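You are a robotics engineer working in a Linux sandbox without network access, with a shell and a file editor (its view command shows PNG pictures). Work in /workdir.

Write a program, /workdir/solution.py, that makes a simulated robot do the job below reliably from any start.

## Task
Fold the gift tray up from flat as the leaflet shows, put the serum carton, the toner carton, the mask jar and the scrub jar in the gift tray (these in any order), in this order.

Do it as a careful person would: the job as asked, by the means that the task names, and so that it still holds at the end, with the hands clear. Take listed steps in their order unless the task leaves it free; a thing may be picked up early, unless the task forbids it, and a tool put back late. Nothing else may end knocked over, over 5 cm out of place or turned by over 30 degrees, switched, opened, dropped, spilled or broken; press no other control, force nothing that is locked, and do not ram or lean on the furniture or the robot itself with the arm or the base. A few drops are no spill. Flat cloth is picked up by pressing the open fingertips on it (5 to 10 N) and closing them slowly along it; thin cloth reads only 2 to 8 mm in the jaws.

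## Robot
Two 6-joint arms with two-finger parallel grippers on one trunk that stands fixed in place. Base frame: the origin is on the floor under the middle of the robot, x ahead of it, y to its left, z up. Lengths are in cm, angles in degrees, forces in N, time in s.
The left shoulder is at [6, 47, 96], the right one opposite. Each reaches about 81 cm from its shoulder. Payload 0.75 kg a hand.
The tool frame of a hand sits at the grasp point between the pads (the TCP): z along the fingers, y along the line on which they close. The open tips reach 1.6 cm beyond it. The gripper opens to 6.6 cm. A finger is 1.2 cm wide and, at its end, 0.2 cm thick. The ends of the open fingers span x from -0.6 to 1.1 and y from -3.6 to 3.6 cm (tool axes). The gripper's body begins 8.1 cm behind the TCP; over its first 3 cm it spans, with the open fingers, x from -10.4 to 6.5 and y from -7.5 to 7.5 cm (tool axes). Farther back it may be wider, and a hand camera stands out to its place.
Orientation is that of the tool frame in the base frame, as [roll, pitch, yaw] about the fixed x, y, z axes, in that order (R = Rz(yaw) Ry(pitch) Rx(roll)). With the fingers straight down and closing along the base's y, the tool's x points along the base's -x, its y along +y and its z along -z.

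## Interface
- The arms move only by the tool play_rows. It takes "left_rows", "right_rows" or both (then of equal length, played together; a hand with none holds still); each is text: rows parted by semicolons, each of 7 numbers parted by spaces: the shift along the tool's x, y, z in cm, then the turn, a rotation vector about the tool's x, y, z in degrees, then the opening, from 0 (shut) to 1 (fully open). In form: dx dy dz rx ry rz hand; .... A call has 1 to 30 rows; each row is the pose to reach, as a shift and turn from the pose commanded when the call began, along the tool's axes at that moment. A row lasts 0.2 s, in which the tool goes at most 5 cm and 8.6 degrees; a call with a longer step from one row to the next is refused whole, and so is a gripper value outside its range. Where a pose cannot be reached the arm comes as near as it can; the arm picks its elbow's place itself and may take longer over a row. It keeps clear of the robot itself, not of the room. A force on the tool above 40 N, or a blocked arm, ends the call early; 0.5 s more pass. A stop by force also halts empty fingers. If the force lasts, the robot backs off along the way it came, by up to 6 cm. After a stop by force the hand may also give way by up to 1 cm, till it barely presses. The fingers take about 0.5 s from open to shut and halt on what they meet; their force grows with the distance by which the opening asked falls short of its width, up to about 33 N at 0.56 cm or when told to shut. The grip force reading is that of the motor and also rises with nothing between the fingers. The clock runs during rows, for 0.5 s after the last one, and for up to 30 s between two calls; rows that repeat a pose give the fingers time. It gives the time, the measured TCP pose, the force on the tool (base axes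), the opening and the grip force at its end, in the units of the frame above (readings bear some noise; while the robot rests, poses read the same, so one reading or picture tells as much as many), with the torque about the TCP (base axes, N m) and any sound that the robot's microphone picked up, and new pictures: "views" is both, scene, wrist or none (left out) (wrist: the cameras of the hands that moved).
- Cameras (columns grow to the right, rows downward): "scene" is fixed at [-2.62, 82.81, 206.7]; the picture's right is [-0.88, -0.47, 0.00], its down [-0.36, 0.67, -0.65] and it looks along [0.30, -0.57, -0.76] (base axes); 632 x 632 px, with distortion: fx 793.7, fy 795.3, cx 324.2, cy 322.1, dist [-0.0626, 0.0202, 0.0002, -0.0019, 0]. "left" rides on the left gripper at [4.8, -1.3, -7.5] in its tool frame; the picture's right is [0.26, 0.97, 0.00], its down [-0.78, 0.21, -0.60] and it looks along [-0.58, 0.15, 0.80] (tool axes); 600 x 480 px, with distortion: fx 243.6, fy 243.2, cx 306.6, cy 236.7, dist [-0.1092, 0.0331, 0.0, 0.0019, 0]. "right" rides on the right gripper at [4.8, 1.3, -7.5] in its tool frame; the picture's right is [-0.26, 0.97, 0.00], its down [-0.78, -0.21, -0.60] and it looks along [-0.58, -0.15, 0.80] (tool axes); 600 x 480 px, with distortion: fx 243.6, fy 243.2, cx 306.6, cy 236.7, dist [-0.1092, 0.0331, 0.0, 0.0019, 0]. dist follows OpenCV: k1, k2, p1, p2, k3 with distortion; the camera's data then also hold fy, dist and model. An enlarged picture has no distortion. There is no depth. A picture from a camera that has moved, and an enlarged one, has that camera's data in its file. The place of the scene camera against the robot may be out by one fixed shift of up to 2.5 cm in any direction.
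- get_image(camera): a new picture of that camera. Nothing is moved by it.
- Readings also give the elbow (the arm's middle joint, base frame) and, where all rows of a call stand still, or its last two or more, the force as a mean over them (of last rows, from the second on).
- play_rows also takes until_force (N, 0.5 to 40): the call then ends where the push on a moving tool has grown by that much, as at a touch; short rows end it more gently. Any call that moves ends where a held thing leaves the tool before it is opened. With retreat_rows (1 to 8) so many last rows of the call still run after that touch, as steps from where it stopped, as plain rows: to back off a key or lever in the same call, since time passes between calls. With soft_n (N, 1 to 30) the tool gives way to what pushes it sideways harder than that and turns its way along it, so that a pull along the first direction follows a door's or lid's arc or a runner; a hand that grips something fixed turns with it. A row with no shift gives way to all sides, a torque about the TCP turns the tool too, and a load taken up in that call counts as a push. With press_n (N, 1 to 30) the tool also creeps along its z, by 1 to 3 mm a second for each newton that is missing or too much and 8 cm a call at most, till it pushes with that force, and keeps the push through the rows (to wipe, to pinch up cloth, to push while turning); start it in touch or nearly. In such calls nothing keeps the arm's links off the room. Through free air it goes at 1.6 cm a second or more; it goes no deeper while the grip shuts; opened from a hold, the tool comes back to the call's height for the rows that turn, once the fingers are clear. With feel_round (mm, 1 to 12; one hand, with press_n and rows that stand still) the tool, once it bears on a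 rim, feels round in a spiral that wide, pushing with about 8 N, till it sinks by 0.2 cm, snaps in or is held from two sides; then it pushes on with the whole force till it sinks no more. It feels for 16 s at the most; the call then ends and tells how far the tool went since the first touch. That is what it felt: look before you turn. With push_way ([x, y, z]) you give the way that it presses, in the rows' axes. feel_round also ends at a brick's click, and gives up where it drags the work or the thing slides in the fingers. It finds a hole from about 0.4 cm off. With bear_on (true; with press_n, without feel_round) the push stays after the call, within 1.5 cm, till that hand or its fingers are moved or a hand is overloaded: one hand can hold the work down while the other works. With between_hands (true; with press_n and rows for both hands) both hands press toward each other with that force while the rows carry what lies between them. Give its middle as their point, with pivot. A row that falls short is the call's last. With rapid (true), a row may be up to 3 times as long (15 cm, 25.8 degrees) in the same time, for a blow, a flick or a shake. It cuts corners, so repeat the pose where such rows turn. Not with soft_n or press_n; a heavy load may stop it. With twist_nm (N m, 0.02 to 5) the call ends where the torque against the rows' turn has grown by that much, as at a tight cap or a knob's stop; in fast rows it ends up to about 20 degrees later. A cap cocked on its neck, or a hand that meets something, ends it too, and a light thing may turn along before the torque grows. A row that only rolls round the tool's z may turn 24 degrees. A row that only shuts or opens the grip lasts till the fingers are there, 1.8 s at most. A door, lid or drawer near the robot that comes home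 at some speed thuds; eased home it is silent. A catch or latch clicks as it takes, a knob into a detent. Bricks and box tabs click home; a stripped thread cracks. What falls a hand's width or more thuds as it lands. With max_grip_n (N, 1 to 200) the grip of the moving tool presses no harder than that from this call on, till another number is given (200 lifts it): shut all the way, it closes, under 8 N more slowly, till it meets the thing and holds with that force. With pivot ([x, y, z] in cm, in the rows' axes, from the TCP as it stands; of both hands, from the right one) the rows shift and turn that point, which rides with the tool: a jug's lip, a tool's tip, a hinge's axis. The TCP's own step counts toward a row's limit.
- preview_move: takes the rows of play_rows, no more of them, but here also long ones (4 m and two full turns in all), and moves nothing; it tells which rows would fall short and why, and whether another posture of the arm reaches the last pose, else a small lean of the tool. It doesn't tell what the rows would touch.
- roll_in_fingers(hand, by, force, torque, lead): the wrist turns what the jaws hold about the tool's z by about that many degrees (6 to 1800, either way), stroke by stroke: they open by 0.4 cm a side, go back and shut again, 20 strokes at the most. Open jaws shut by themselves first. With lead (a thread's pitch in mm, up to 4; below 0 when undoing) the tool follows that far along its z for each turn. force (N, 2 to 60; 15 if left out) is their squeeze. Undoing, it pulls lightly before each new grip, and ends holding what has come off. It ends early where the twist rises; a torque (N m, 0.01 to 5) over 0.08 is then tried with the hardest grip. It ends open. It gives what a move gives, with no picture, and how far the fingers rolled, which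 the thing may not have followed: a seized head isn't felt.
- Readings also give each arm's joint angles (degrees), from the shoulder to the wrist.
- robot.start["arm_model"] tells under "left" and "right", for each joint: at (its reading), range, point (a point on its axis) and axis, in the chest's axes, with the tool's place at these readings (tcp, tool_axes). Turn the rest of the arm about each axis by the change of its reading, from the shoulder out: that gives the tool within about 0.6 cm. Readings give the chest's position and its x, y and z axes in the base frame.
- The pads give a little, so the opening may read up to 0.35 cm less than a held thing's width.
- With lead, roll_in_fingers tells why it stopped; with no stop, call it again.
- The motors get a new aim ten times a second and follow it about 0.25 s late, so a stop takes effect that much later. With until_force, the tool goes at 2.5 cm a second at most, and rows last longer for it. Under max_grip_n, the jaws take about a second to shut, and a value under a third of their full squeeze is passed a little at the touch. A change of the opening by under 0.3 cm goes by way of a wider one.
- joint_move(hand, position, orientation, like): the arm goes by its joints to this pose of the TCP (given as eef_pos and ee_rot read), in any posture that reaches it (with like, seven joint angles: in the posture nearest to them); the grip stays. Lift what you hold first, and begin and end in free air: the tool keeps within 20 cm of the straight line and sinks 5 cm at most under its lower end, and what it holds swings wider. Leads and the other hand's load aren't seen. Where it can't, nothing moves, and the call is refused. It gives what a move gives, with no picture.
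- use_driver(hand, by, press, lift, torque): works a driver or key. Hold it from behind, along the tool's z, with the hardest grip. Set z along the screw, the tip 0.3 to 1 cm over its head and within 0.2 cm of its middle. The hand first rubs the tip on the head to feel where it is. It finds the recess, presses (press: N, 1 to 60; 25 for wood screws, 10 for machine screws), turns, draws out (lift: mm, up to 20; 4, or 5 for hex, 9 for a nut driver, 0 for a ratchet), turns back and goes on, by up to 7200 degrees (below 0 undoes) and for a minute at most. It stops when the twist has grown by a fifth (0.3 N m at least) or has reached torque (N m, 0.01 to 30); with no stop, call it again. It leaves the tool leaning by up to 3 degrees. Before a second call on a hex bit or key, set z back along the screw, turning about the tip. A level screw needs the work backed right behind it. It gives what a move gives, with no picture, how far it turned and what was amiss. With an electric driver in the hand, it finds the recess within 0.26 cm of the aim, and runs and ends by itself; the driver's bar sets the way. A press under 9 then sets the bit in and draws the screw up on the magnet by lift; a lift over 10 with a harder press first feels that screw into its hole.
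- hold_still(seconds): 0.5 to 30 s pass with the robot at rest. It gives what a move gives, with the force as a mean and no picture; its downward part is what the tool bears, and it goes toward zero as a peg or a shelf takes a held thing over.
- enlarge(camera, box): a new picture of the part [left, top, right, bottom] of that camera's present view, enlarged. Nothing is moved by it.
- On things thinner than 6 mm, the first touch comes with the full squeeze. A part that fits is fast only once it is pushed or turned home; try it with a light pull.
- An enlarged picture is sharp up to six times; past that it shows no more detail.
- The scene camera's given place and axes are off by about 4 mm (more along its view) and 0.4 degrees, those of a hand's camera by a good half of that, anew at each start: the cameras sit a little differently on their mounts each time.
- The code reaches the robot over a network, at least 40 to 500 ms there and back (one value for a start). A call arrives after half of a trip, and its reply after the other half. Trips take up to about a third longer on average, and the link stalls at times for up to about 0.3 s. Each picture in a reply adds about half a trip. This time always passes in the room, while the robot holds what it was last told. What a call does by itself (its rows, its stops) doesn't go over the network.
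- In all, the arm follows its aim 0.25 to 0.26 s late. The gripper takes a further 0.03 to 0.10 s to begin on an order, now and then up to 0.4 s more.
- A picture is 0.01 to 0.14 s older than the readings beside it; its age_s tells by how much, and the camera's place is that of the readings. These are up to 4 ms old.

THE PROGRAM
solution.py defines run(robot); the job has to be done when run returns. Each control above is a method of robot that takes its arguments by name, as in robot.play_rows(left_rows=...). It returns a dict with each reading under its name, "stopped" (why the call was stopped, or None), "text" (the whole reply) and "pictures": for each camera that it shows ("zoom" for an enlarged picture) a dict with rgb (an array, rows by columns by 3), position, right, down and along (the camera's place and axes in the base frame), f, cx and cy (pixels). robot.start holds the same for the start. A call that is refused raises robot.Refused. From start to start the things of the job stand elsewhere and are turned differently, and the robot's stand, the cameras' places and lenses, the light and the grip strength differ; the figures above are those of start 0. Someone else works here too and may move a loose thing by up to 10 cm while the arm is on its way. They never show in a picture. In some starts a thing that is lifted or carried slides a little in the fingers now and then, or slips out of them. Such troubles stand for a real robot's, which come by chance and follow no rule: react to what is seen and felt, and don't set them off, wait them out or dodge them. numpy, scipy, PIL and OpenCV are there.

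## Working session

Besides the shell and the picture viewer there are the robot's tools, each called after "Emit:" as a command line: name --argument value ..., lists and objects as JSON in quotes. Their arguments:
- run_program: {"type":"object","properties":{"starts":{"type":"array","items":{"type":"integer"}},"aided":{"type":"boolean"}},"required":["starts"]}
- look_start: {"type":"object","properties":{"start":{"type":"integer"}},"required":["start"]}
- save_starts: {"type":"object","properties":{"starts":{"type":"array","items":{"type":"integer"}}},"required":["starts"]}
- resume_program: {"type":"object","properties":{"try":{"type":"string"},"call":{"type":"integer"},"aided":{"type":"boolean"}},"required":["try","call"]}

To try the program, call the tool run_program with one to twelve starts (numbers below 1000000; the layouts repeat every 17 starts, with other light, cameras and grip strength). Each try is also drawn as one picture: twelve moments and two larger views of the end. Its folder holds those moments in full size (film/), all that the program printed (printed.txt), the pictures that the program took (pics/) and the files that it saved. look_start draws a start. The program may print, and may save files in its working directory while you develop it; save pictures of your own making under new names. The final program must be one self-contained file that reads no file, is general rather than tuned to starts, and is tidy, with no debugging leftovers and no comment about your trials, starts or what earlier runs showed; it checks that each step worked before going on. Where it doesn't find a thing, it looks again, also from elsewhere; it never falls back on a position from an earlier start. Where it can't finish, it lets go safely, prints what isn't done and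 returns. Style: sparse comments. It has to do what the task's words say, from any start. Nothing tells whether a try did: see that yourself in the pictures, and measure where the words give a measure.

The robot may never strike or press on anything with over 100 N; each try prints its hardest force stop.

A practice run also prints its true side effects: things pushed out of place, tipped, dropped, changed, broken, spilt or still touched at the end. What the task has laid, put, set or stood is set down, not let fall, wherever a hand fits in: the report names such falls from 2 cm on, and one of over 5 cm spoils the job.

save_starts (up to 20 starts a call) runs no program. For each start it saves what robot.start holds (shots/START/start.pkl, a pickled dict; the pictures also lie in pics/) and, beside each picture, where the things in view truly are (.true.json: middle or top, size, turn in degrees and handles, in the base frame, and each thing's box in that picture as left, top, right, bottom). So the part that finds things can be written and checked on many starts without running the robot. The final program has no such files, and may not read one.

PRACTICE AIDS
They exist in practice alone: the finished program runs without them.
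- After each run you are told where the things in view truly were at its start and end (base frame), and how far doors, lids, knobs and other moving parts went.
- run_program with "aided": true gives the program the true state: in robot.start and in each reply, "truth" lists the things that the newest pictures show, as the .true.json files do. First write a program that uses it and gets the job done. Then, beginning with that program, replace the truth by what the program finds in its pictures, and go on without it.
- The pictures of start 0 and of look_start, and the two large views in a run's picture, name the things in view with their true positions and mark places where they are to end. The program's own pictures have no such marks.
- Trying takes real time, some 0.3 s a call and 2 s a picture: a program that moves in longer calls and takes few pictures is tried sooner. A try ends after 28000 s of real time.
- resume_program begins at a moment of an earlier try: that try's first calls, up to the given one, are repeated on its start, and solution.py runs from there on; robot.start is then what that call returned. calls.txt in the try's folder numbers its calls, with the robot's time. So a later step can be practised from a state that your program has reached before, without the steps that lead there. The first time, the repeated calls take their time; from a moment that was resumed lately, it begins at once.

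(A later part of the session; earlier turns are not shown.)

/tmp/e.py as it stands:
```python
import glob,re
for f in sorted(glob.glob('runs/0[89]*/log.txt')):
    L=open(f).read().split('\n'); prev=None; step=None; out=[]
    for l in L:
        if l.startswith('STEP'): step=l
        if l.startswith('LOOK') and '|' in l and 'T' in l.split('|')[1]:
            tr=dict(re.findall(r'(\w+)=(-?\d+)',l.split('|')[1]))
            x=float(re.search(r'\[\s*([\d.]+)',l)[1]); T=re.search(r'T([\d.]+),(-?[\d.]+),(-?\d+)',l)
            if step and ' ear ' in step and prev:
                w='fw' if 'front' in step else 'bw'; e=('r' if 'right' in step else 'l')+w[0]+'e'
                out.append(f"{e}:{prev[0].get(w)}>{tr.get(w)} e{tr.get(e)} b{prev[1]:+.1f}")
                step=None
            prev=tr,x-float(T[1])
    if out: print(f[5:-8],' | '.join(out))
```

```bash
cd /workdir; ./mk3; cp solution.py dev/sol_098.py; cp -r src dev/src_098; for s in 166 185 173; do echo == $s; grep -E "^(STEP (clear|put|draw)|SPOT v[0-9]* toner|!!)" runs/098_start$s/log.txt | cut -c1-150; done; echo; grep -A16 "STEP fold in the left front ear 1" runs/098_start159/log.txt | cut -c1-200;  grep -B14 "STEP fold in the left front ear 1" runs/098_start159/log.txt | cut -c1-200; sed -i 's/0\[89\]\*/09[58]*/' /tmp/e.py; python3 /tmp/e.py
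```

```text
== 166
SPOT v toner carton n=7 [57.6 -0.8 76. ] 132 s=0.55 ([57.4, -1.1, 76.5], 132.0)
SPOT v toner carton n=11 [57.7 -0.5 76. ] 131 s=0.82 ([57.4, -1.1, 76.5], 132.0)
STEP clear the toner carton away 1
SPOT v2 toner carton n=1 [56.3  0.6 76.1] 124 s=0.50 ([57.4, -1.1, 76.5], 132.0)
SPOT v toner carton n=3 [56.7 14.6 76.3] 92 s=0.85 ([57.3, 14.0, 76.5], 92.0)
STEP clear the scrub jar away 1
STEP put the mask jar in the tray 1
STEP put the scrub jar in the tray 1
STEP put the serum carton in the tray 1
STEP put the toner carton in the tray 1
SPOT v29 toner carton n=1 [57.6 14.2 75.9] 93 s=0.75 ([57.5, 13.9, 76.5], 92.0)
!! the left hand cannot reach [57.4 14.3 76.4]
SPOT v toner carton n=3 [57.2 14.5 75.9] 94 s=0.88 ([57.5, 13.9, 76.5], 92.0)
STEP put the toner carton in the tray 2
SPOT v31 toner carton n=1 [57.6 14.2 75.9] 93 s=0.73 ([57.5, 13.9, 76.5], 92.0)
SPOT v toner carton n=3 [29.2 13.  76.3] 46 s=0.79 ([29.3, 12.7, 76.5], 45.0)
STEP put the toner carton in the tray 3
SPOT v33 toner carton n=1 [29.5 13.  76.3] 44 s=0.78 ([29.3, 12.7, 76.5], 45.0)
SPOT v toner carton n=3 [42.2 -9.9 76.6] 5 s=0.82 ([42.2, -10.5, 76.8], 5.0)
!! The tray is folded and packed.
== 185
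SPOT v toner carton n=7 [ 49.6 -23.3  76.7] 119 s=0.83 ([49.9, -23.4, 76.5], 117.0)
STEP clear the toner carton away 1
SPOT v3 toner carton n=1 [ 50.  -22.7  76.7] 116 s=0.70 ([49.9, -23.4, 76.5], 117.0)
SPOT v toner carton n=3 [ 49.7 -25.4  76.6] 87 s=0.71 ([50.0, -25.8, 76.5], 90.0)
STEP draw the blank near 1
STEP clear the toner carton away 2
SPOT v11 toner carton n=1 [ 50.  -25.9  76.6] 93 s=0.66 ([50.0, -25.8, 76.5], 90.0)
SPOT v toner carton n=3 [ 50.3 -26.4  76.6] 44 s=0.67 ([50.2, -26.6, 76.5], 45.0)
STEP put the scrub jar in the tray 1
STEP put the mask jar in the tray 1
STEP put the toner carton in the tray 1
SPOT v29 toner carton n=1 [ 50.3 -26.8  76.6] 46 s=0.80 ([50.3, -26.6, 76.5], 45.0)
SPOT v toner carton n=3 [42.7  0.4 77. ] -2 s=0.77 ([42.8, 0.0, 76.8], 0.0)
STEP put the serum carton in the tray 1
!! The tray is folded and packed.
== 173
SPOT v toner carton n=7 [ 61.4 -33.   76.5] 122 s=0.75 ([61.4, -32.9, 76.5], 122.0)
STEP clear the toner carton away 1
SPOT v3 toner carton n=1 [ 61.5 -32.5  76.5] 121 s=0.73 ([61.4, -32.9, 76.5], 122.0)
SPOT v toner carton n=3 [ 52.  -36.3  76.4] 131 s=0.51 ([52.1, -35.7, 76.5], 131.0)
STEP clear the scrub jar away 1
STEP draw the blank near 1
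STEP clear the toner carton away 2
SPOT v12 toner carton n=1 [ 51.9 -35.7  76.4] 131 s=0.78 ([52.1, -35.7, 76.5], 131.0)
SPOT v14 toner carton n=3 [ 49.5 -37.1  76.3] 144 s=0.33 ([52.1, -37.1, 76.5], 176.0)
SPOT v15 toner carton n=7 [ 51.7 -37.9  76.4] -3 s=0.48 ([52.1, -37.1, 76.5], 176.0)
SPOT v toner carton n=11 [ 51.7 -37.5  76.4] -2 s=0.79 ([52.1, -37.1, 76.5], 176.0)
STEP put the mask jar in the tray 1
STEP put the scrub jar in the tray 1
STEP put the serum carton in the tray 1
STEP put the toner carton in the tray 1
SPOT v36 toner carton n=1 [ 51.8 -36.9  76.4] -2 s=0.73 ([52.1, -37.1, 76.5], 176.0)
SPOT v toner carton n=3 [ 39.7 -12.3  76.7] 2 s=0.79 ([39.7, -11.9, 76.8], 180.0)
!! The tray is folded and packed.

STEP fold in the left front ear 1
[143] fold_ear l [-11.2   9.6   7.1] w0.01 e[0.1 0.1 0.1] o0.2 F[ 0. -1.  4.] q5=35 bw=92 fw=83 lbe=-42 lfe=-38 rbe=-42 rfe=91 T42.1,-1.7,1
[144] hold r [-4.6 -7.9  2.6] w0.03 e[-0.  -0.2  0.1] o0.5 F[1. 1. 2.] q5=39 bw=92 fw=83 lbe=-42 lfe=-38 rbe=-42 rfe=91 T42.1,-1.7,1
[145] touch r [-5.3 -8.1  0.1] w0.03 e[ 0.3 -0.4  0. ] o0.5 F[-0. -4.  8.] q5=35 bw=92 fw=79 lbe=-42 lfe=-38 rbe=-42 rfe=91 T41.9,-1.8,1
[146] hold r [-5.3 -8.1  0.3] w0.03 e[ 0.3 -0.4  0.1] o0.3 F[ 1. -1. 22.] q5=35 bw=92 fw=79 lbe=-42 lfe=-38 rbe=-42 rfe=91 T41.9,-1.8,1
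[147] fold_ear l [-11.2   9.7   1.7] w0.01 e[-0.   0.2  0.1] o0.2 F[ 1. -1.  2.] q5=27 bw=92 fw=79 lbe=-42 lfe=-37 rbe=-42 rfe=91 T41.9,-1.8,1
   >> stopped in row 12 (left hand): the force on the tool passed its limit at 40 N (the readings are from after the stop); the commanded pose is now the measured one
[148] fold_ear l [-12.8  14.2   1.9][-9.1 14.   1.9] w3.70 e[ 0. -0.  0.] o0.2 F[ 1. -2. -3.] q5=28 bw=91 fw=82 lbe=-42 lfe=2 rbe=-42 rfe=91 T42.7,-2.3,-3
!! stopped in row 12 (left hand): the force on the tool passed its limit at 40 N (the readings are from after the stop); the commanded pose is now the measured one
[149] back_off l [-13.5  14.2  11.6][-8.5 13.9 11.6] w4.95 e[-0.  -0.   0.4] o0.2 F[-0.  0. -3.] q5=42 bw=91 fw=82 lbe=-42 lfe=2 rbe=-41 rfe=91 T42.7,-2.3,-3
[150] back_off r [-4.4 -8.3 10.9][-5.7 -8.3 10.9] w1.31 e[-0.1 -0.1 -0.3] o0.3 F[-1.  0. -4.] q5=49 bw=91 fw=78 lbe=-42 lfe=2 rbe=-41 rfe=91 T42.4,-2.4,-4
LOOK v14 t=279 [42.3 -2.6 74.7 -3.7] w=0.023 fw=81 bw=93 rfe=92 rbe=-40 lbe=-41 | bw=91 fw=78 lbe=-41 lfe=2 rbe=-41 rfe=91 T42.4,-2.4,-4
STEP fold in the left front ear 2
[158] fold_ear l [-11.2   9.6   7.1] w0.02 e[0.1 0.1 0.1] o0.2 F[ 1. -1.  2.] q5=39 bw=91 fw=78 lbe=-41 lfe=2 rbe=-41 rfe=91 T42.4,-2.4,-4
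[159] hold r [-4.7 -7.8  2.7] w0.01 e[-0.2 -0.1  0.2] o0.3 F[1. 1. 1.] q5=36 bw=91 fw=78 lbe=-41 lfe=2 rbe=-41 rfe=91 T42.4,-2.4,-4
[160] touch r [-5.4 -8.2  0.2] w0.01 e[ 0.2 -0.5  0.1] o0.3 F[2. 0. 4.] q5=32 bw=91 fw=74 lbe=-41 lfe=2 rbe=-41 rfe=88 T42.4,-2.4,-4
[161] touch r [-5.4 -8.2  0.2] w0.01 e[ 0.2 -0.5  0.6] o0.3 F[-4. -7. 16.] q5=32 bw=91 fw=74 lbe=-41 lfe=2 rbe=-41 rfe=88 T42.4,-2.4,-4
[124] drag r [-2.2  1.2  9. ][-5.2  1.   9. ] w3.02 e[-0.1 -0.1 -0. ] o0.5 F[-1.  0. -3.] q5=62 bw=92 fw=88 lbe=-42 lfe=-40 rbe=-42 rfe=-41 T42.2,-1.8,1
LOOK v12 t=231 [42.1 -2.  74.7  1.1] w=0.023 fw=91 bw=93 rfe=-40 rbe=-41 lfe=-39 lbe=-41 | bw=92 fw=88 lbe=-42 lfe=-40 rbe=-42 rfe=-41 T42.2,-1.8,1
STEP fold in the right front ear 1
[129] fold_ear r [-11.3  -9.6   7.1] w0.01 e[-0.1 -0.1  0.1] o0.5 F[2. 1. 3.] q5=38 bw=92 fw=88 lbe=-42 lfe=-40 rbe=-42 rfe=-41 T42.2,-1.8,1
[130] hold l [-4.6  7.8  2.4] w0.00 e[-0.   0.1 -0.1] o0.2 F[ 0. -1.  1.] q5=38 bw=92 fw=88 lbe=-42 lfe=-40 rbe=-42 rfe=-41 T42.2,-1.8,1
[131] touch l [-5.3  8.   0.3] w0.00 e[0.3 0.3 0.2] o0.2 F[ 1.  3. 14.] q5=34 bw=92 fw=83 lbe=-42 lfe=-40 rbe=-42 rfe=-41 T42.1,-1.8,1
[132] hold l [-5.4  8.   0.3] w0.00 e[0.2 0.2 0.1] o0.2 F[ 3. -2. 17.] q5=34 bw=92 fw=83 lbe=-42 lfe=-39 rbe=-42 rfe=-41 T42.1,-1.8,1
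[133] fold_ear r [-11.1  -9.2   1.9] w0.01 e[0.1 0.3 0.3] o0.5 F[1. 0. 2.] q5=30 bw=92 fw=83 lbe=-42 lfe=-39 rbe=-42 rfe=-41 T42.1,-1.8,1
[134] fold_ear r [ -4.9 -15.4   1.5][ -9.9 -15.4   1.5] w4.98 e[-0.2  0.1 -0.1] o0.5 F[-4. -3.  1.] q5=33 bw=92 fw=83 lbe=-42 lfe=-39 rbe=-42 rfe=59 T42.1,-1.7,1
[135] fold_ear r [-4.3 -8.3  1.5][-8.2 -8.3  1.6] w3.92 e[ 0.1 -0.3 -0.1] o0.5 F[-4. -6.  2.] q5=36 bw=92 fw=83 lbe=-42 lfe=-38 rbe=-42 rfe=154 T42.1,-1.7,1
[136] fold_ear r [-6.1 -8.1  1.8][-8.1 -8.1  1.8] w2.00 e[ 0.1 -0.1  0. ] o0.5 F[ 5.  3. -4.] q5=35 bw=92 fw=83 lbe=-42 lfe=-38 rbe=-42 rfe=172 T42.1,-1.7,1
[137] fold_ear r [ -3.6 -12.    9.9][ -9.5 -12.    9.9] w5.92 e[-0.2  0.  -0.1] o0.5 F[ 5.  5. -2.] q5=46 bw=92 fw=83 lbe=-42 lfe=-38 rbe=-42 rfe=91 T42.1,-1.7,1
[138] let_go l [-5.4  8.   8.9] w0.00 e[-0.1  0.  -0.1] o0.2 F[-0. -1. -3.] q5=44 bw=92 fw=83 lbe=-42 lfe=-38 rbe=-42 rfe=91 T42.1,-1.7,1
LOOK v13 t=256 [42.  -1.9 74.7  1.7] w=0.023 fw=85 bw=93 rfe=92 rbe=-40 lfe=-37 lbe=-41 | bw=92 fw=83 lbe=-42 lfe=-38 rbe=-42 rfe=91 T42.1,-1.7,1
STEP fold in the left front ear 1
095_start1007 rfe:86>72 e89 b-0.8 | lfe:72>71 e93 b-0.7 | rbe:93>89 e86 b-0.7 | lbe:89>86 e85 b-0.8
095_start159 rfe:87>83 e90 b+0.0 | lfe:83>77 e92 b-0.1 | rbe:92>84 e86 b-0.1 | lbe:84>83 e85 b-0.1
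095_start160 rfe:90>83 e84 b+0.1 | lfe:83>83 e88 b+0.1 | rbe:91>82 e88 b+0.0 | lbe:82>82 e87 b+0.0
095_start161 rfe:91>83 e84 b+0.0 | lfe:83>82 e86 b+0.1 | rbe:92>82 e84 b+0.1 | lbe:82>82 e90 b+0.1
095_start162 rfe:90>82 e88 b-0.1 | lfe:82>81 e90 b-0.1 | rbe:92>85 e86 b-0.2 | lbe:85>83 e88 b-0.1
095_start163 rfe:90>82 e88 b-0.3 | lfe:82>80 e88 b-0.3 | rbe:91>83 e85 b-0.4 | lbe:83>82 e86 b-0.3
095_start164 rfe:93>83 e86 b-0.1 | lfe:83>82 e86 b-0.1 | rbe:92>83 e86 b-0.2 | lbe:83>82 e87 b-0.1
095_start165 rfe:92>83 e87 b+0.1 | lfe:83>82 e86 b+0.1 | rbe:92>83 e86 b+0.1 | lbe:83>82 e87 b+0.1
098_start159 rfe:88>83 e91 b-0.1 | lfe:83>78 e2 b-0.1 | lfe:78>74 e90 b-0.1 | rbe:91>84 e88 b-0.1 | lbe:84>83 e88 b-0.1
098_start166 rfe:91>82 e89 b+0.0 | lfe:82>82 e89 b+0.0 | rbe:92>84 e88 b-0.1 | lbe:84>82 e87 b+0.0
098_start167 rfe:90>84 e86 b+0.2 | lfe:84>83 e84 b+0.2 | rbe:92>83 e88 b+0.2 | lbe:83>78 e72 b+0.2
098_start169 rfe:86>77 e91 b-0.4 | lfe:77>74 e88 b-0.4 | rbe:92>85 e86 b-0.3 | lbe:85>84 e86 b-0.3
098_start170 rfe:90>84 e85 b+0.1 | lfe:84>82 e85 b+0.1 | rbe:91>82 e86 b+0.3 | lbe:82>80 e86 b+0.2
098_start171 rfe:88>83 e86 b+0.0 | lfe:83>82 e88 b+0.0 | rbe:92>83 e85 b+0.0 | lbe:83>82 e87 b+0.0
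098_start172 rfe:88>82 e90 b-0.2 | lfe:82>78 e91 b-0.2 | rbe:91>84 e85 b-0.2 | lbe:84>84 e84 b-0.3
098_start173 rfe:89>83 e89 b-0.2 | lfe:83>81 e91 b-0.1 | rbe:92>83 e87 b-0.1 | lbe:83>83 e87 b-0.1
098_start174 rfe:90>81 e90 b-0.6 | lfe:88>73 e96 b-0.5 | rbe:92>86 e84 b-0.5 | lbe:86>84 e86 b-0.5
098_start175 rfe:91>82 e91 b-0.3 | lfe:82>79 e90 b-0.3 | rbe:92>84 e88 b-0.3 | lbe:84>83 e91 b-0.4
098_start176 rfe:88>83 e90 b-0.2 | lfe:83>77 e92 b-0.3 | rbe:93>85 e90 b-0.3 | lbe:85>87 e86 b-0.3
098_start185 rfe:88>83 e89 b-0.1 | lfe:83>80 e87 b-0.1 | rbe:91>84 e87 b-0.1 | lbe:84>82 e85 b-0.1
```

Emit:
run_program --starts '[1009,1010,1011,1012,1013,1014,1015,1016,1017,1018,1019,1020]'

```text
start 1009: the program ran to its end; ended at 750 s after 407 calls; force stops 0; side effects: none; picture: runs/099_start1009/film.png
truly, at the start (base frame, cm): gift tray middle [46.1, -2.9, 74.9], turned -88.0 degrees; serum carton middle [55.9, 25.2, 76.5], turned -95.0 degrees; gift tray inside top [46.5, -2.9, 75.1], turned -88.0 degrees; toner carton middle [63.0, -16.7, 76.5], turned -97.0 degrees; mask jar middle [43.8, 24.1, 76.8], turned -99.0 degrees; scrub jar middle [50.7, -37.8, 76.8], turned 113.0 degrees; gift tray left front ear middle [36.0, 12.2, 74.9], turned to 0.0 degrees (shut 90.0, open 0.0); gift tray left wall top middle [45.5, 15.1, 74.9], turned to 0.0 degrees (shut 90.0, open 0.0); gift tray left outer wall middle [45.6, 12.3, 74.9], turned to 0.0 degrees (shut 90.0, open 0.0); gift tray left inner wall middle [45.4, 18.0, 74.9], turned to 0.0 degrees (shut 90.0, open 0.0); gift tray front wall middle [36.4, -3.2, 74.9], turned to 0.0 degrees (shut 90.0, open 0.0); gift tray right front ear middle [37.0, -18.6, 74.9], turned to 0.0 degrees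 (shut 90.0, open 0.0); gift tray right outer wall middle [46.6, -18.0, 74.9], turned to 0.0 degrees (shut 90.0, open 0.0); gift tray left back ear middle [55.1, 12.9, 74.9], turned to 0.0 degrees (shut 90.0, open 0.0); gift tray right wall top middle [46.7, -20.9, 74.9], turned to 0.0 degrees (shut 90.0, open 0.0); blue work board middle [48.1, -2.8, 74.4], turned -88.0 degrees
truly, at the end (base frame, cm): gift tray middle [37.7, -3.2, 74.9], turned -91.0 degrees; serum carton middle [38.1, 4.3, 76.8], turned -1.0 degrees; gift tray inside top [38.1, -3.2, 75.1], turned -91.0 degrees; toner carton middle [37.5, -9.1, 76.8], turned -178.0 degrees; mask jar middle [35.4, -1.8, 77.1], turned -103.0 degrees; scrub jar middle [40.5, -2.5, 77.1], turned 111.0 degrees; gift tray left wall top middle [37.9, 9.1, 80.0], turned to 92.4 degrees (shut 90.0, open 0.0); gift tray right wall top middle [37.4, -15.4, 80.0], turned to 92.7 degrees (shut 90.0, open 0.0); gift tray left outer wall middle [37.9, 9.4, 77.5], turned to 89.5 degrees (shut 90.0, open 0.0); gift tray right outer wall middle [37.4, -15.8, 77.5], turned to 89.5 degrees (shut 90.0, open 0.0); gift tray left inner wall middle [37.9, 8.7, 77.5], turned to 86.8 degrees (shut 90.0, open 0.0); gift tray right inner wall middle [37.4, -15.0, 77.5], turned to 86.5 degrees (shut 90.0, open 0.0); gift tray left front ear middle [34.0, 9.2, 77.3], turned to 89.6 degrees (shut 90.0, open 0.0); gift tray left back ear middle [41.9, 9.0, 77.4], turned to 89.6 degrees (shut 90.0, open 0.0); gift tray right front ear middle [33.5, -15.3, 77.3], turned to 89.6 degrees (shut 90.0, open 0.0); gift tray right back ear middle [41.4, -15.5, 77.4], turned to 89.6 degrees (shut 90.0, open 0.0)
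truly, parts that move: gift tray left front ear turns from 90 (shut) to 0 (open) degrees: 0 at the start, -69.8 to 172 on the way, 89.6 at the end; gift tray left wall top turns from 90 (shut) to 0 (open) degrees: 0 at the start, 0 to 99.1 on the way, 92.4 at the end; gift tray left outer wall turns from 90 (shut) to 0 (open) degrees: 0 at the start, 0 to 90.5 on the way, 89.5 at the end; gift tray left inner wall turns from 90 (shut) to 0 (open) degrees: 0 at the start, 0 to 111.2 on the way, 86.8 at the end; gift tray front wall turns from 90 (shut) to 0 (open) degrees: 0 at the start, -2.3 to 158.2 on the way, 90.9 at the end; gift tray right front ear turns from 90 (shut) to 0 (open) degrees: 0 at the start, -69.8 to 172 on the way, 89.6 at the end; gift tray right outer wall turns from 90 (shut) to 0 (open) degrees: 0 at the start, 0 to 91.1 on the way, 89.5 at the end; gift tray left back ear turns from 90 (shut) to 0 (open) degrees: 0 at the start, -78.9 to 162.8 on the way, 89.6 at the end
The tray is folded and packed.

start 1010: the program ran to its end; ended at 686 s after 347 calls; force stops 0; side effects: none; picture: runs/099_start1010/film.png
truly, at the start (base frame, cm): gift tray middle [38.6, -2.1, 74.9], turned -90.0 degrees; serum carton middle [33.0, 35.6, 76.3], turned 27.0 degrees; gift tray inside top [39.0, -2.1, 75.1], turned -90.0 degrees; toner carton middle [47.7, -38.5, 76.5], turned -43.0 degrees; mask jar middle [48.2, 32.8, 76.8], turned -82.0 degrees; scrub jar middle [52.5, -24.8, 76.8], turned -165.0 degrees; gift tray left front ear middle [28.9, 13.3, 74.9], turned to 0.0 degrees (shut 90.0, open 0.0); gift tray left outer wall middle [38.5, 13.1, 74.9], turned to 0.0 degrees (shut 90.0, open 0.0); gift tray left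 wall top middle [38.4, 16.0, 74.9], turned to -0.0 degrees (shut 90.0, open 0.0); gift tray left inner wall middle [38.4, 18.8, 74.9], turned to -0.0 degrees (shut 90.0, open 0.0); gift tray left back ear middle [48.0, 13.5, 74.9], turned to 0.0 degrees (shut 90.0, open 0.0); gift tray front wall middle [28.9, -2.1, 74.9], turned to 0.0 degrees (shut 90.0, open 0.0); blue work board middle [40.6, -2.0, 74.4], turned -90.0 degrees; gift tray right front ear middle [29.1, -17.6, 74.9], turned to 0.0 degrees (shut 90.0, open 0.0); gift tray right outer wall middle [38.7, -17.2, 74.9], turned to 0.0 degrees (shut 90.0, open 0.0); gift tray right wall top middle [38.8, -20.1, 74.9], turned to -0.0 degrees (shut 90.0, open 0.0)
truly, at the end (base frame, cm): gift tray middle [38.6, -2.1, 74.9], turned -89.0 degrees; serum carton middle [38.6, 5.5, 76.8], turned 0.0 degrees; gift tray inside top [39.0, -2.1, 75.1], turned -89.0 degrees; toner carton middle [39.0, -9.6, 76.8], turned 3.0 degrees; mask jar middle [36.2, -1.7, 77.1], turned -81.0 degrees; scrub jar middle [42.2, -2.5, 77.1], turned -162.0 degrees; gift tray right wall top middle [38.9, -14.4, 80.0], turned to 92.9 degrees (shut 90.0, open 0.0); gift tray left wall top middle [38.4, 10.2, 80.0], turned to 93.1 degrees (shut 90.0, open 0.0); gift tray right outer wall middle [38.9, -14.7, 77.5], turned to 89.5 degrees (shut 90.0, open 0.0); gift tray left outer wall middle [38.3, 10.5, 77.5], turned to 89.5 degrees (shut 90.0, open 0.0); gift tray right inner wall middle [38.9, -14.0, 77.5], turned to 86.3 degrees (shut 90.0, open 0.0); gift tray left inner wall middle [38.4, 9.8, 77.5], turned to 86.1 degrees (shut 90.0, open 0.0); gift tray right back ear middle [42.9, -14.3, 77.4], turned to 89.6 degrees (shut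 90.0, open 0.0); gift tray left back ear middle [42.3, 10.3, 77.4], turned to 89.6 degrees (shut 90.0, open 0.0); gift tray back wall middle [45.8, -1.9, 77.5], turned to 89.9 degrees (shut 90.0, open 0.0); gift tray front wall middle [31.6, -2.3, 77.5], turned to 91.4 degrees (shut 90.0, open 0.0)
truly, parts that move: gift tray left front ear turns from 90 (shut) to 0 (open) degrees: 0 at the start, -70.9 to 162.8 on the way, 89.6 at the end; gift tray left outer wall turns from 90 (shut) to 0 (open) degrees: 0 at the start, 0 to 90.5 on the way, 89.5 at the end; gift tray left wall top turns from 90 (shut) to 0 (open) degrees: -0 at the start, -0 to 99.8 on the way, 93.1 at the end; gift tray left inner wall turns from 90 (shut) to 0 (open) degrees: -0 at the start, -0 to 109.5 on the way, 86.1 at the end; gift tray left back ear turns from 90 (shut) to 0 (open) degrees: 0 at the start, -78.9 to 162.3 on the way, 89.6 at the end; gift tray front wall turns from 90 (shut) to 0 (open) degrees: 0 at the start, 0 to 158.5 on the way, 91.4 at the end; gift tray right front ear turns from 90 (shut) to 0 (open) degrees: 0 at the start, -70.9 to 163.5 on the way, 89.6 at the end; gift tray right outer wall turns from 90 (shut) to 0 (open) degrees: 0 at the start, 0 to 90.5 on the way, 89.5 at the end
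the scrub jar is not where it was
The tray is folded and packed.

start 1011: the program ran to its end; ended at 641 s after 369 calls; force stops 0; side effects: none; picture: runs/099_start1011/film.png
truly, at the start (base frame, cm): gift tray middle [39.5, 7.0, 74.9], turned -90.0 degrees; serum carton middle [54.2, 44.6, 76.2], turned 179.0 degrees; gift tray inside top [39.9, 7.0, 75.1], turned -90.0 degrees; toner carton middle [57.5, -18.8, 76.5], turned -120.0 degrees; mask jar middle [41.7, 36.9, 76.8], turned 107.0 degrees; scrub jar middle [57.3, -3.8, 76.8], turned 95.0 degrees; gift tray right outer wall middle [39.5, -8.1, 74.9], turned to 0.0 degrees (shut 90.0, open 0.0); gift tray right front ear middle [29.9, -8.4, 74.9], turned to 0.0 degrees (shut 90.0, open 0.0); gift tray right wall top middle [39.5, -11.0, 74.9], turned to -0.0 degrees (shut 90.0, open 0.0); gift tray left inner wall middle [39.5, 27.9, 74.9], turned to -0.0 degrees (shut 90.0, open 0.0); gift tray left wall top middle [39.5, 25.0, 74.9], turned to -0.0 degrees (shut 90.0, open 0.0); gift tray left outer wall middle [39.5, 22.1, 74.9], turned to 0.0 degrees (shut 90.0, open 0.0); gift tray right inner wall middle [39.5, -13.9, 74.9], turned to -0.0 degrees (shut 90.0, open 0.0); gift tray left front ear middle [29.9, 22.4, 74.9], turned to 0.0 degrees (shut 90.0, open 0.0); gift tray front wall middle [29.8, 7.0, 74.9], turned to 0.0 degrees (shut 90.0, open 0.0); gift tray left back ear middle [49.1, 22.4, 74.9], turned to 0.0 degrees (shut 90.0, open 0.0)
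truly, at the end (base frame, cm): gift tray middle [40.4, 7.5, 74.9], turned -89.0 degrees; serum carton middle [40.9, 15.4, 76.8], turned -177.0 degrees; gift tray inside top [40.8, 7.5, 75.1], turned -89.0 degrees; toner carton middle [40.9, -0.3, 76.8], turned -179.0 degrees; mask jar middle [43.8, 7.8, 77.1], turned 103.0 degrees; scrub jar middle [38.0, 7.1, 77.1], turned 76.0 degrees; gift tray left wall top middle [40.1, 19.7, 80.0], turned to 92.2 degrees (shut 90.0, open 0.0); gift tray right wall top middle [40.7, -4.8, 80.0], turned to 92.3 degrees (shut 90.0, open 0.0); gift tray left outer wall middle [40.1, 20.1, 77.5], turned to 89.5 degrees (shut 90.0, open 0.0); gift tray left inner wall middle [40.1, 19.4, 77.5], turned to 87.0 degrees (shut 90.0, open 0.0); gift tray right outer wall middle [40.7, -5.1, 77.5], turned to 89.5 degrees (shut 90.0, open 0.0); gift tray right inner wall middle [40.7, -4.4, 77.5], turned to 86.9 degrees (shut 90.0, open 0.0); gift tray left back ear middle [44.1, 19.8, 77.4], turned to 89.6 degrees (shut 90.0, open 0.0); gift tray front wall middle [33.3, 7.3, 77.5], turned to 91.4 degrees (shut 90.0, open 0.0); gift tray back wall middle [47.6, 7.6, 77.5], turned to 90.3 degrees (shut 90.0, open 0.0); blue work board middle [41.6, 7.0, 74.4], turned -90.0 degrees
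truly, parts that move: gift tray right outer wall turns from 90 (shut) to 0 (open) degrees: 0 at the start, 0 to 90.5 on the way, 89.5 at the end; gift tray right front ear turns from 90 (shut) to 0 (open) degrees: 0 at the start, -66.9 to 164.9 on the way, 89.6 at the end; gift tray right wall top turns from 90 (shut) to 0 (open) degrees: -0 at the start, -0 to 99.9 on the way, 92.3 at the end; gift tray left inner wall turns from 90 (shut) to 0 (open) degrees: -0 at the start, -0 to 110.4 on the way, 87 at the end; gift tray left wall top turns from 90 (shut) to 0 (open) degrees: -0 at the start, -0 to 99.8 on the way, 92.2 at the end; gift tray left outer wall turns from 90 (shut) to 0 (open) degrees: 0 at the start, 0 to 90.5 on the way, 89.5 at the end; gift tray right inner wall turns from 90 (shut) to 0 (open) degrees: -0 at the start, -0 to 110.3 on the way, 86.9 at the end; gift tray left front ear turns from 90 (shut) to 0 (open) degrees: 0 at the start, -72.2 to 164.2 on the way, 89.6 at the end
The tray is folded and packed.

start 1012: the program ran to its end; ended at 795 s after 418 calls; force stops 0; side effects: none; picture: runs/099_start1012/film.png
truly, at the start (base frame, cm): gift tray middle [40.9, -10.8, 74.9], turned -88.0 degrees; serum carton middle [49.5, 23.8, 76.5], turned 82.0 degrees; gift tray inside top [41.3, -10.8, 75.1], turned -88.0 degrees; toner carton middle [57.3, -13.1, 76.5], turned 77.0 degrees; mask jar middle [27.7, 11.8, 76.8], turned 101.0 degrees; scrub jar middle [27.9, -43.3, 76.8], turned -46.0 degrees; gift tray right outer wall middle [41.5, -25.9, 74.9], turned to 0.0 degrees (shut 90.0, open 0.0); gift tray right front ear middle [31.9, -26.6, 74.9], turned to 0.0 degrees (shut 90.0, open 0.0);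 gift tray right wall top middle [41.6, -28.8, 74.9], turned to 0.0 degrees (shut 90.0, open 0.0); gift tray front wall middle [31.2, -11.2, 74.9], turned to 0.0 degrees (shut 90.0, open 0.0); blue work board middle [42.9, -10.7, 74.4], turned -88.0 degrees; gift tray right inner wall middle [41.7, -31.7, 74.9], turned to 0.0 degrees (shut 90.0, open 0.0); gift tray right back ear middle [51.1, -25.9, 74.9], turned to 0.0 degrees (shut 90.0, open 0.0); gift tray back wall middle [50.7, -10.4, 74.9], turned to 0.0 degrees (shut 90.0, open 0.0); gift tray left inner wall middle [40.2, 10.1, 74.9], turned to 0.0 degrees (shut 90.0, open 0.0); gift tray left wall top middle [40.3, 7.2, 74.9], turned to 0.0 degrees (shut 90.0, open 0.0)
truly, at the end (base frame, cm): gift tray middle [39.1, -10.3, 74.9], turned -90.0 degrees; serum carton middle [39.5, -2.9, 76.8], turned 0.0 degrees; gift tray inside top [39.5, -10.3, 75.1], turned -90.0 degrees; toner carton middle [39.5, -17.6, 76.8], turned -2.0 degrees; mask jar middle [42.5, -10.2, 77.1], turned 81.0 degrees; scrub jar middle [36.2, -10.3, 77.1], turned -46.0 degrees; gift tray left wall top middle [39.2, 1.9, 80.0], turned to 93.4 degrees (shut 90.0, open 0.0); gift tray right wall top middle [39.1, -22.6, 80.0], turned to 92.7 degrees (shut 90.0, open 0.0); gift tray left outer wall middle [39.2, 2.3, 77.5], turned to 89.5 degrees (shut 90.0, open 0.0); gift tray right outer wall middle [39.1, -22.9, 77.5], turned to 89.5 degrees (shut 90.0, open 0.0); gift tray left inner wall middle [39.2, 1.6, 77.5], turned to 85.8 degrees (shut 90.0, open 0.0); gift tray right inner wall middle [39.1, -22.2, 77.5], turned to 86.5 degrees (shut 90.0, open 0.0); gift tray left front ear middle [35.2, 1.9, 77.4], turned to 89.6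 degrees (shut 90.0, open 0.0); gift tray right front ear middle [35.1, -22.6, 77.4], turned to 89.6 degrees (shut 90.0, open 0.0); gift tray front wall middle [32.0, -10.3, 77.5], turned to 89.2 degrees (shut 90.0, open 0.0); gift tray back wall middle [46.2, -10.4, 77.5], turned to 91.5 degrees (shut 90.0, open 0.0)
truly, parts that move: gift tray right outer wall turns from 90 (shut) to 0 (open) degrees: 0 at the start, 0 to 90.5 on the way, 89.5 at the end; gift tray right front ear turns from 90 (shut) to 0 (open) degrees: 0 at the start, -48.4 to 168.2 on the way, 89.6 at the end; gift tray right wall top turns from 90 (shut) to 0 (open) degrees: 0 at the start, 0 to 99.1 on the way, 92.7 at the end; gift tray front wall turns from 90 (shut) to 0 (open) degrees: 0 at the start, 0 to 152.1 on the way, 89.2 at the end; gift tray right inner wall turns from 90 (shut) to 0 (open) degrees: 0 at the start, 0 to 109.7 on the way, 86.5 at the end; gift tray right back ear turns from 90 (shut) to 0 (open) degrees: 0 at the start, -78.8 to 163 on the way, 89.6 at the end; gift tray back wall turns from 90 (shut) to 0 (open) degrees: 0 at the start, -0.1 to 161 on the way, 91.5 at the end; gift tray left inner wall turns from 90 (shut) to 0 (open) degrees: 0 at the start, 0 to 110 on the way, 85.8 at the end
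the mask jar is not in the jaws
the mask jar is not where it was
The tray is folded and packed.

start 1013: the program ran to its end; ended at 769 s after 368 calls; force stops 0; side effects: none; picture: runs/099_start1013/film.png
truly, at the start (base frame, cm): gift tray middle [39.9, 2.4, 74.9], turned -91.0 degrees; serum carton middle [32.2, 40.6, 76.3], turned -22.0 degrees; gift tray inside top [40.3, 2.4, 75.1], turned -91.0 degrees; toner carton middle [57.2, -19.3, 76.5], turned 108.0 degrees; mask jar middle [49.6, 43.4, 76.0], turned 176.0 degrees; scrub jar middle [57.8, -2.9, 76.8], turned -123.0 degrees; gift tray left inner wall middle [40.4, 23.2, 74.9], turned to -0.0 degrees (shut 90.0, open 0.0); gift tray left wall top middle [40.3, 20.4, 74.9], turned to -0.0 degrees (shut 90.0, open 0.0); gift tray front wall middle [30.2, 2.6, 74.9], turned to -0.0 degrees (shut 90.0, open 0.0); gift tray left outer wall middle [40.3, 17.5, 74.9], turned to 0.0 degrees (shut 90.0, open 0.0); gift tray right front ear middle [30.0, -12.9, 74.9], turned to 0.0 degrees (shut 90.0, open 0.0); gift tray left back ear middle [49.8, 17.6, 74.9], turned to 0.0 degrees (shut 90.0, open 0.0); gift tray left front ear middle [30.7, 18.0, 74.9], turned to 0.0 degrees (shut 90.0, open 0.0); gift tray right outer wall middle [39.6, -12.8, 74.9], turned to 0.0 degrees (shut 90.0, open 0.0); blue work board middle [41.9, 2.3, 74.4], turned -91.0 degrees; gift tray right wall top middle [39.6, -15.7, 74.9], turned to -0.0 degrees (shut 90.0, open 0.0)
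truly, at the end (base frame, cm): gift tray middle [39.6, 3.3, 74.9], turned -88.0 degrees; serum carton middle [39.6, 11.0, 76.8], turned 2.0 degrees; gift tray inside top [40.0, 3.4, 75.1], turned -88.0 degrees; toner carton middle [40.9, -4.2, 76.8], turned 1.0 degrees; mask jar middle [43.2, 4.0, 77.1], turned 178.0 degrees; scrub jar middle [38.1, 3.0, 77.1], turned -101.0 degrees; gift tray right wall top middle [40.0, -8.9, 80.0], turned to 93.3 degrees (shut 90.0, open 0.0); gift tray left wall top middle [39.1, 15.6, 80.0], turned to 92.7 degrees (shut 90.0, open 0.0); gift tray right outer wall middle [40.1, -9.3, 77.5], turned to 89.5 degrees (shut 90.0, open 0.0); gift tray left outer wall middle [39.1, 15.9, 77.5], turned to 89.5 degrees (shut 90.0, open 0.0); gift tray right inner wall middle [40.0, -8.5, 77.5], turned to 85.9 degrees (shut 90.0, open 0.0); gift tray left inner wall middle [39.2, 15.2, 77.5], turned to 86.5 degrees (shut 90.0, open 0.0); gift tray left back ear middle [43.1, 15.7, 77.3], turned to 89.6 degrees (shut 90.0, open 0.0); gift tray back wall middle [46.7, 3.6, 77.5], turned to 90.7 degrees (shut 90.0, open 0.0); gift tray front wall middle [32.5, 3.1, 77.5], turned to 91.5 degrees (shut 90.0, open 0.0); blue work board middle [42.0, 2.4, 74.4], turned -91.0 degrees
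truly, parts that move: gift tray left inner wall turns from 90 (shut) to 0 (open) degrees: -0 at the start, -0 to 107.9 on the way, 86.5 at the end; gift tray left wall top turns from 90 (shut) to 0 (open) degrees: -0 at the start, -0 to 99.5 on the way, 92.7 at the end; gift tray front wall turns from 90 (shut) to 0 (open) degrees: -0 at the start, -0 to 160.8 on the way, 91.5 at the end; gift tray left outer wall turns from 90 (shut) to 0 (open) degrees: 0 at the start, 0 to 90.5 on the way, 89.5 at the end; gift tray right front ear turns from 90 (shut) to 0 (open) degrees: 0 at the start, -78.3 to 161.7 on the way, 89.6 at the end; gift tray left back ear turns from 90 (shut) to 0 (open) degrees: 0 at the start, -76.4 to 163.5 on the way, 89.6 at the end; gift tray left front ear turns from 90 (shut) to 0 (open) degrees: 0 at the start, -78.3 to 162.8 on the way, 89.6 at the end; gift tray right outer wall turns from 90 (shut) to 0 (open) degrees: 0 at the start, 0 to 90.5 on the way, 89.5 at the end
The tray is folded and packed.

start 1014: the program ran to its end; ended at 750 s after 391 calls; force stops 0; side effects: none; picture: runs/099_start1014/film.png
truly, at the start (base frame, cm): gift tray middle [40.8, -5.7, 74.9], turned -88.0 degrees; serum carton middle [58.0, 13.9, 76.5], turned 62.0 degrees; gift tray inside top [41.2, -5.7, 75.1], turned -88.0 degrees; toner carton middle [55.6, -31.4, 76.5], turned 173.0 degrees; mask jar middle [30.9, 31.0, 76.5], turned 8.0 degrees; scrub jar middle [44.8, -34.0, 76.8], turned -128.0 degrees; gift tray left front ear middle [30.6, 9.3, 74.9], turned to 0.0 degrees (shut 90.0, open 0.0); gift tray left outer wall middle [40.2, 9.4, 74.9], turned to 0.0 degrees (shut 90.0, open 0.0); gift tray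 left wall top middle [40.1, 12.3, 74.9], turned to -0.0 degrees (shut 90.0, open 0.0); gift tray left inner wall middle [40.0, 15.1, 74.9], turned to -0.0 degrees (shut 90.0, open 0.0); gift tray right front ear middle [31.8, -21.5, 74.9], turned to 0.0 degrees (shut 90.0, open 0.0); gift tray right outer wall middle [41.4, -20.9, 74.9], turned to 0.0 degrees (shut 90.0, open 0.0); gift tray right wall top middle [41.5, -23.8, 74.9], turned to -0.0 degrees (shut 90.0, open 0.0); gift tray right inner wall middle [41.6, -26.6, 74.9], turned to -0.0 degrees (shut 90.0, open 0.0); gift tray front wall middle [31.1, -6.1, 74.9], turned to -0.0 degrees (shut 90.0, open 0.0); gift tray left back ear middle [49.7, 10.1, 74.9], turned to 0.0 degrees (shut 90.0, open 0.0)
truly, at the end (base frame, cm): gift tray middle [41.4, -7.3, 74.9], turned -92.0 degrees; serum carton middle [42.5, 0.2, 76.8], turned -179.0 degrees; gift tray inside top [41.8, -7.3, 75.1], turned -92.0 degrees; toner carton middle [42.0, -14.8, 76.8], turned 180.0 degrees; mask jar middle [39.3, -7.0, 77.1], turned 27.0 degrees; scrub jar middle [45.0, -7.5, 77.1], turned -127.0 degrees; gift tray right wall top middle [41.0, -19.5, 80.0], turned to 91.6 degrees (shut 90.0, open 0.0); gift tray left wall top middle [41.7, 5.0, 80.0], turned to 93.6 degrees (shut 90.0, open 0.0); gift tray left outer wall middle [41.8, 5.3, 77.5], turned to 89.5 degrees (shut 90.0, open 0.0); gift tray right outer wall middle [41.0, -19.9, 77.5], turned to 89.5 degrees (shut 90.0, open 0.0); gift tray right inner wall middle [41.0, -19.1, 77.5], turned to 87.6 degrees (shut 90.0, open 0.0); gift tray left inner wall middle [41.7, 4.6, 77.5], turned to 85.6 degrees (shut 90.0, open 0.0); gift tray front wall middle [34.3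, -7.0, 77.5], turned to 91.4 degrees (shut 90.0, open 0.0); gift tray back wall middle [48.5, -7.5, 77.5], turned to 91.2 degrees (shut 90.0, open 0.0); blue work board middle [42.9, -5.7, 74.4], turned -88.0 degrees; leaflet middle [73.8, -22.8, 87.3], turned -89.0 degrees
truly, parts that move: gift tray left front ear turns from 90 (shut) to 0 (open) degrees: 0 at the start, -70 to 166.6 on the way, 89.6 at the end; gift tray left outer wall turns from 90 (shut) to 0 (open) degrees: 0 at the start, 0 to 90.5 on the way, 89.5 at the end; gift tray left wall top turns from 90 (shut) to 0 (open) degrees: -0 at the start, -0 to 99.9 on the way, 93.6 at the end; gift tray left inner wall turns from 90 (shut) to 0 (open) degrees: -0 at the start, -0 to 110.6 on the way, 85.6 at the end; gift tray right front ear turns from 90 (shut) to 0 (open) degrees: 0 at the start, -73.3 to 164 on the way, 89.6 at the end; gift tray right outer wall turns from 90 (shut) to 0 (open) degrees: 0 at the start, 0 to 90.5 on the way, 89.5 at the end; gift tray right wall top turns from 90 (shut) to 0 (open) degrees: -0 at the start, -0 to 100 on the way, 91.6 at the end; gift tray right inner wall turns from 90 (shut) to 0 (open) degrees: -0 at the start, -0 to 110.4 on the way, 87.6 at the end
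The tray is folded and packed.

start 1015: the program ran to its end; ended at 701 s after 350 calls; force stops 0; side effects: none; picture: runs/099_start1015/film.png
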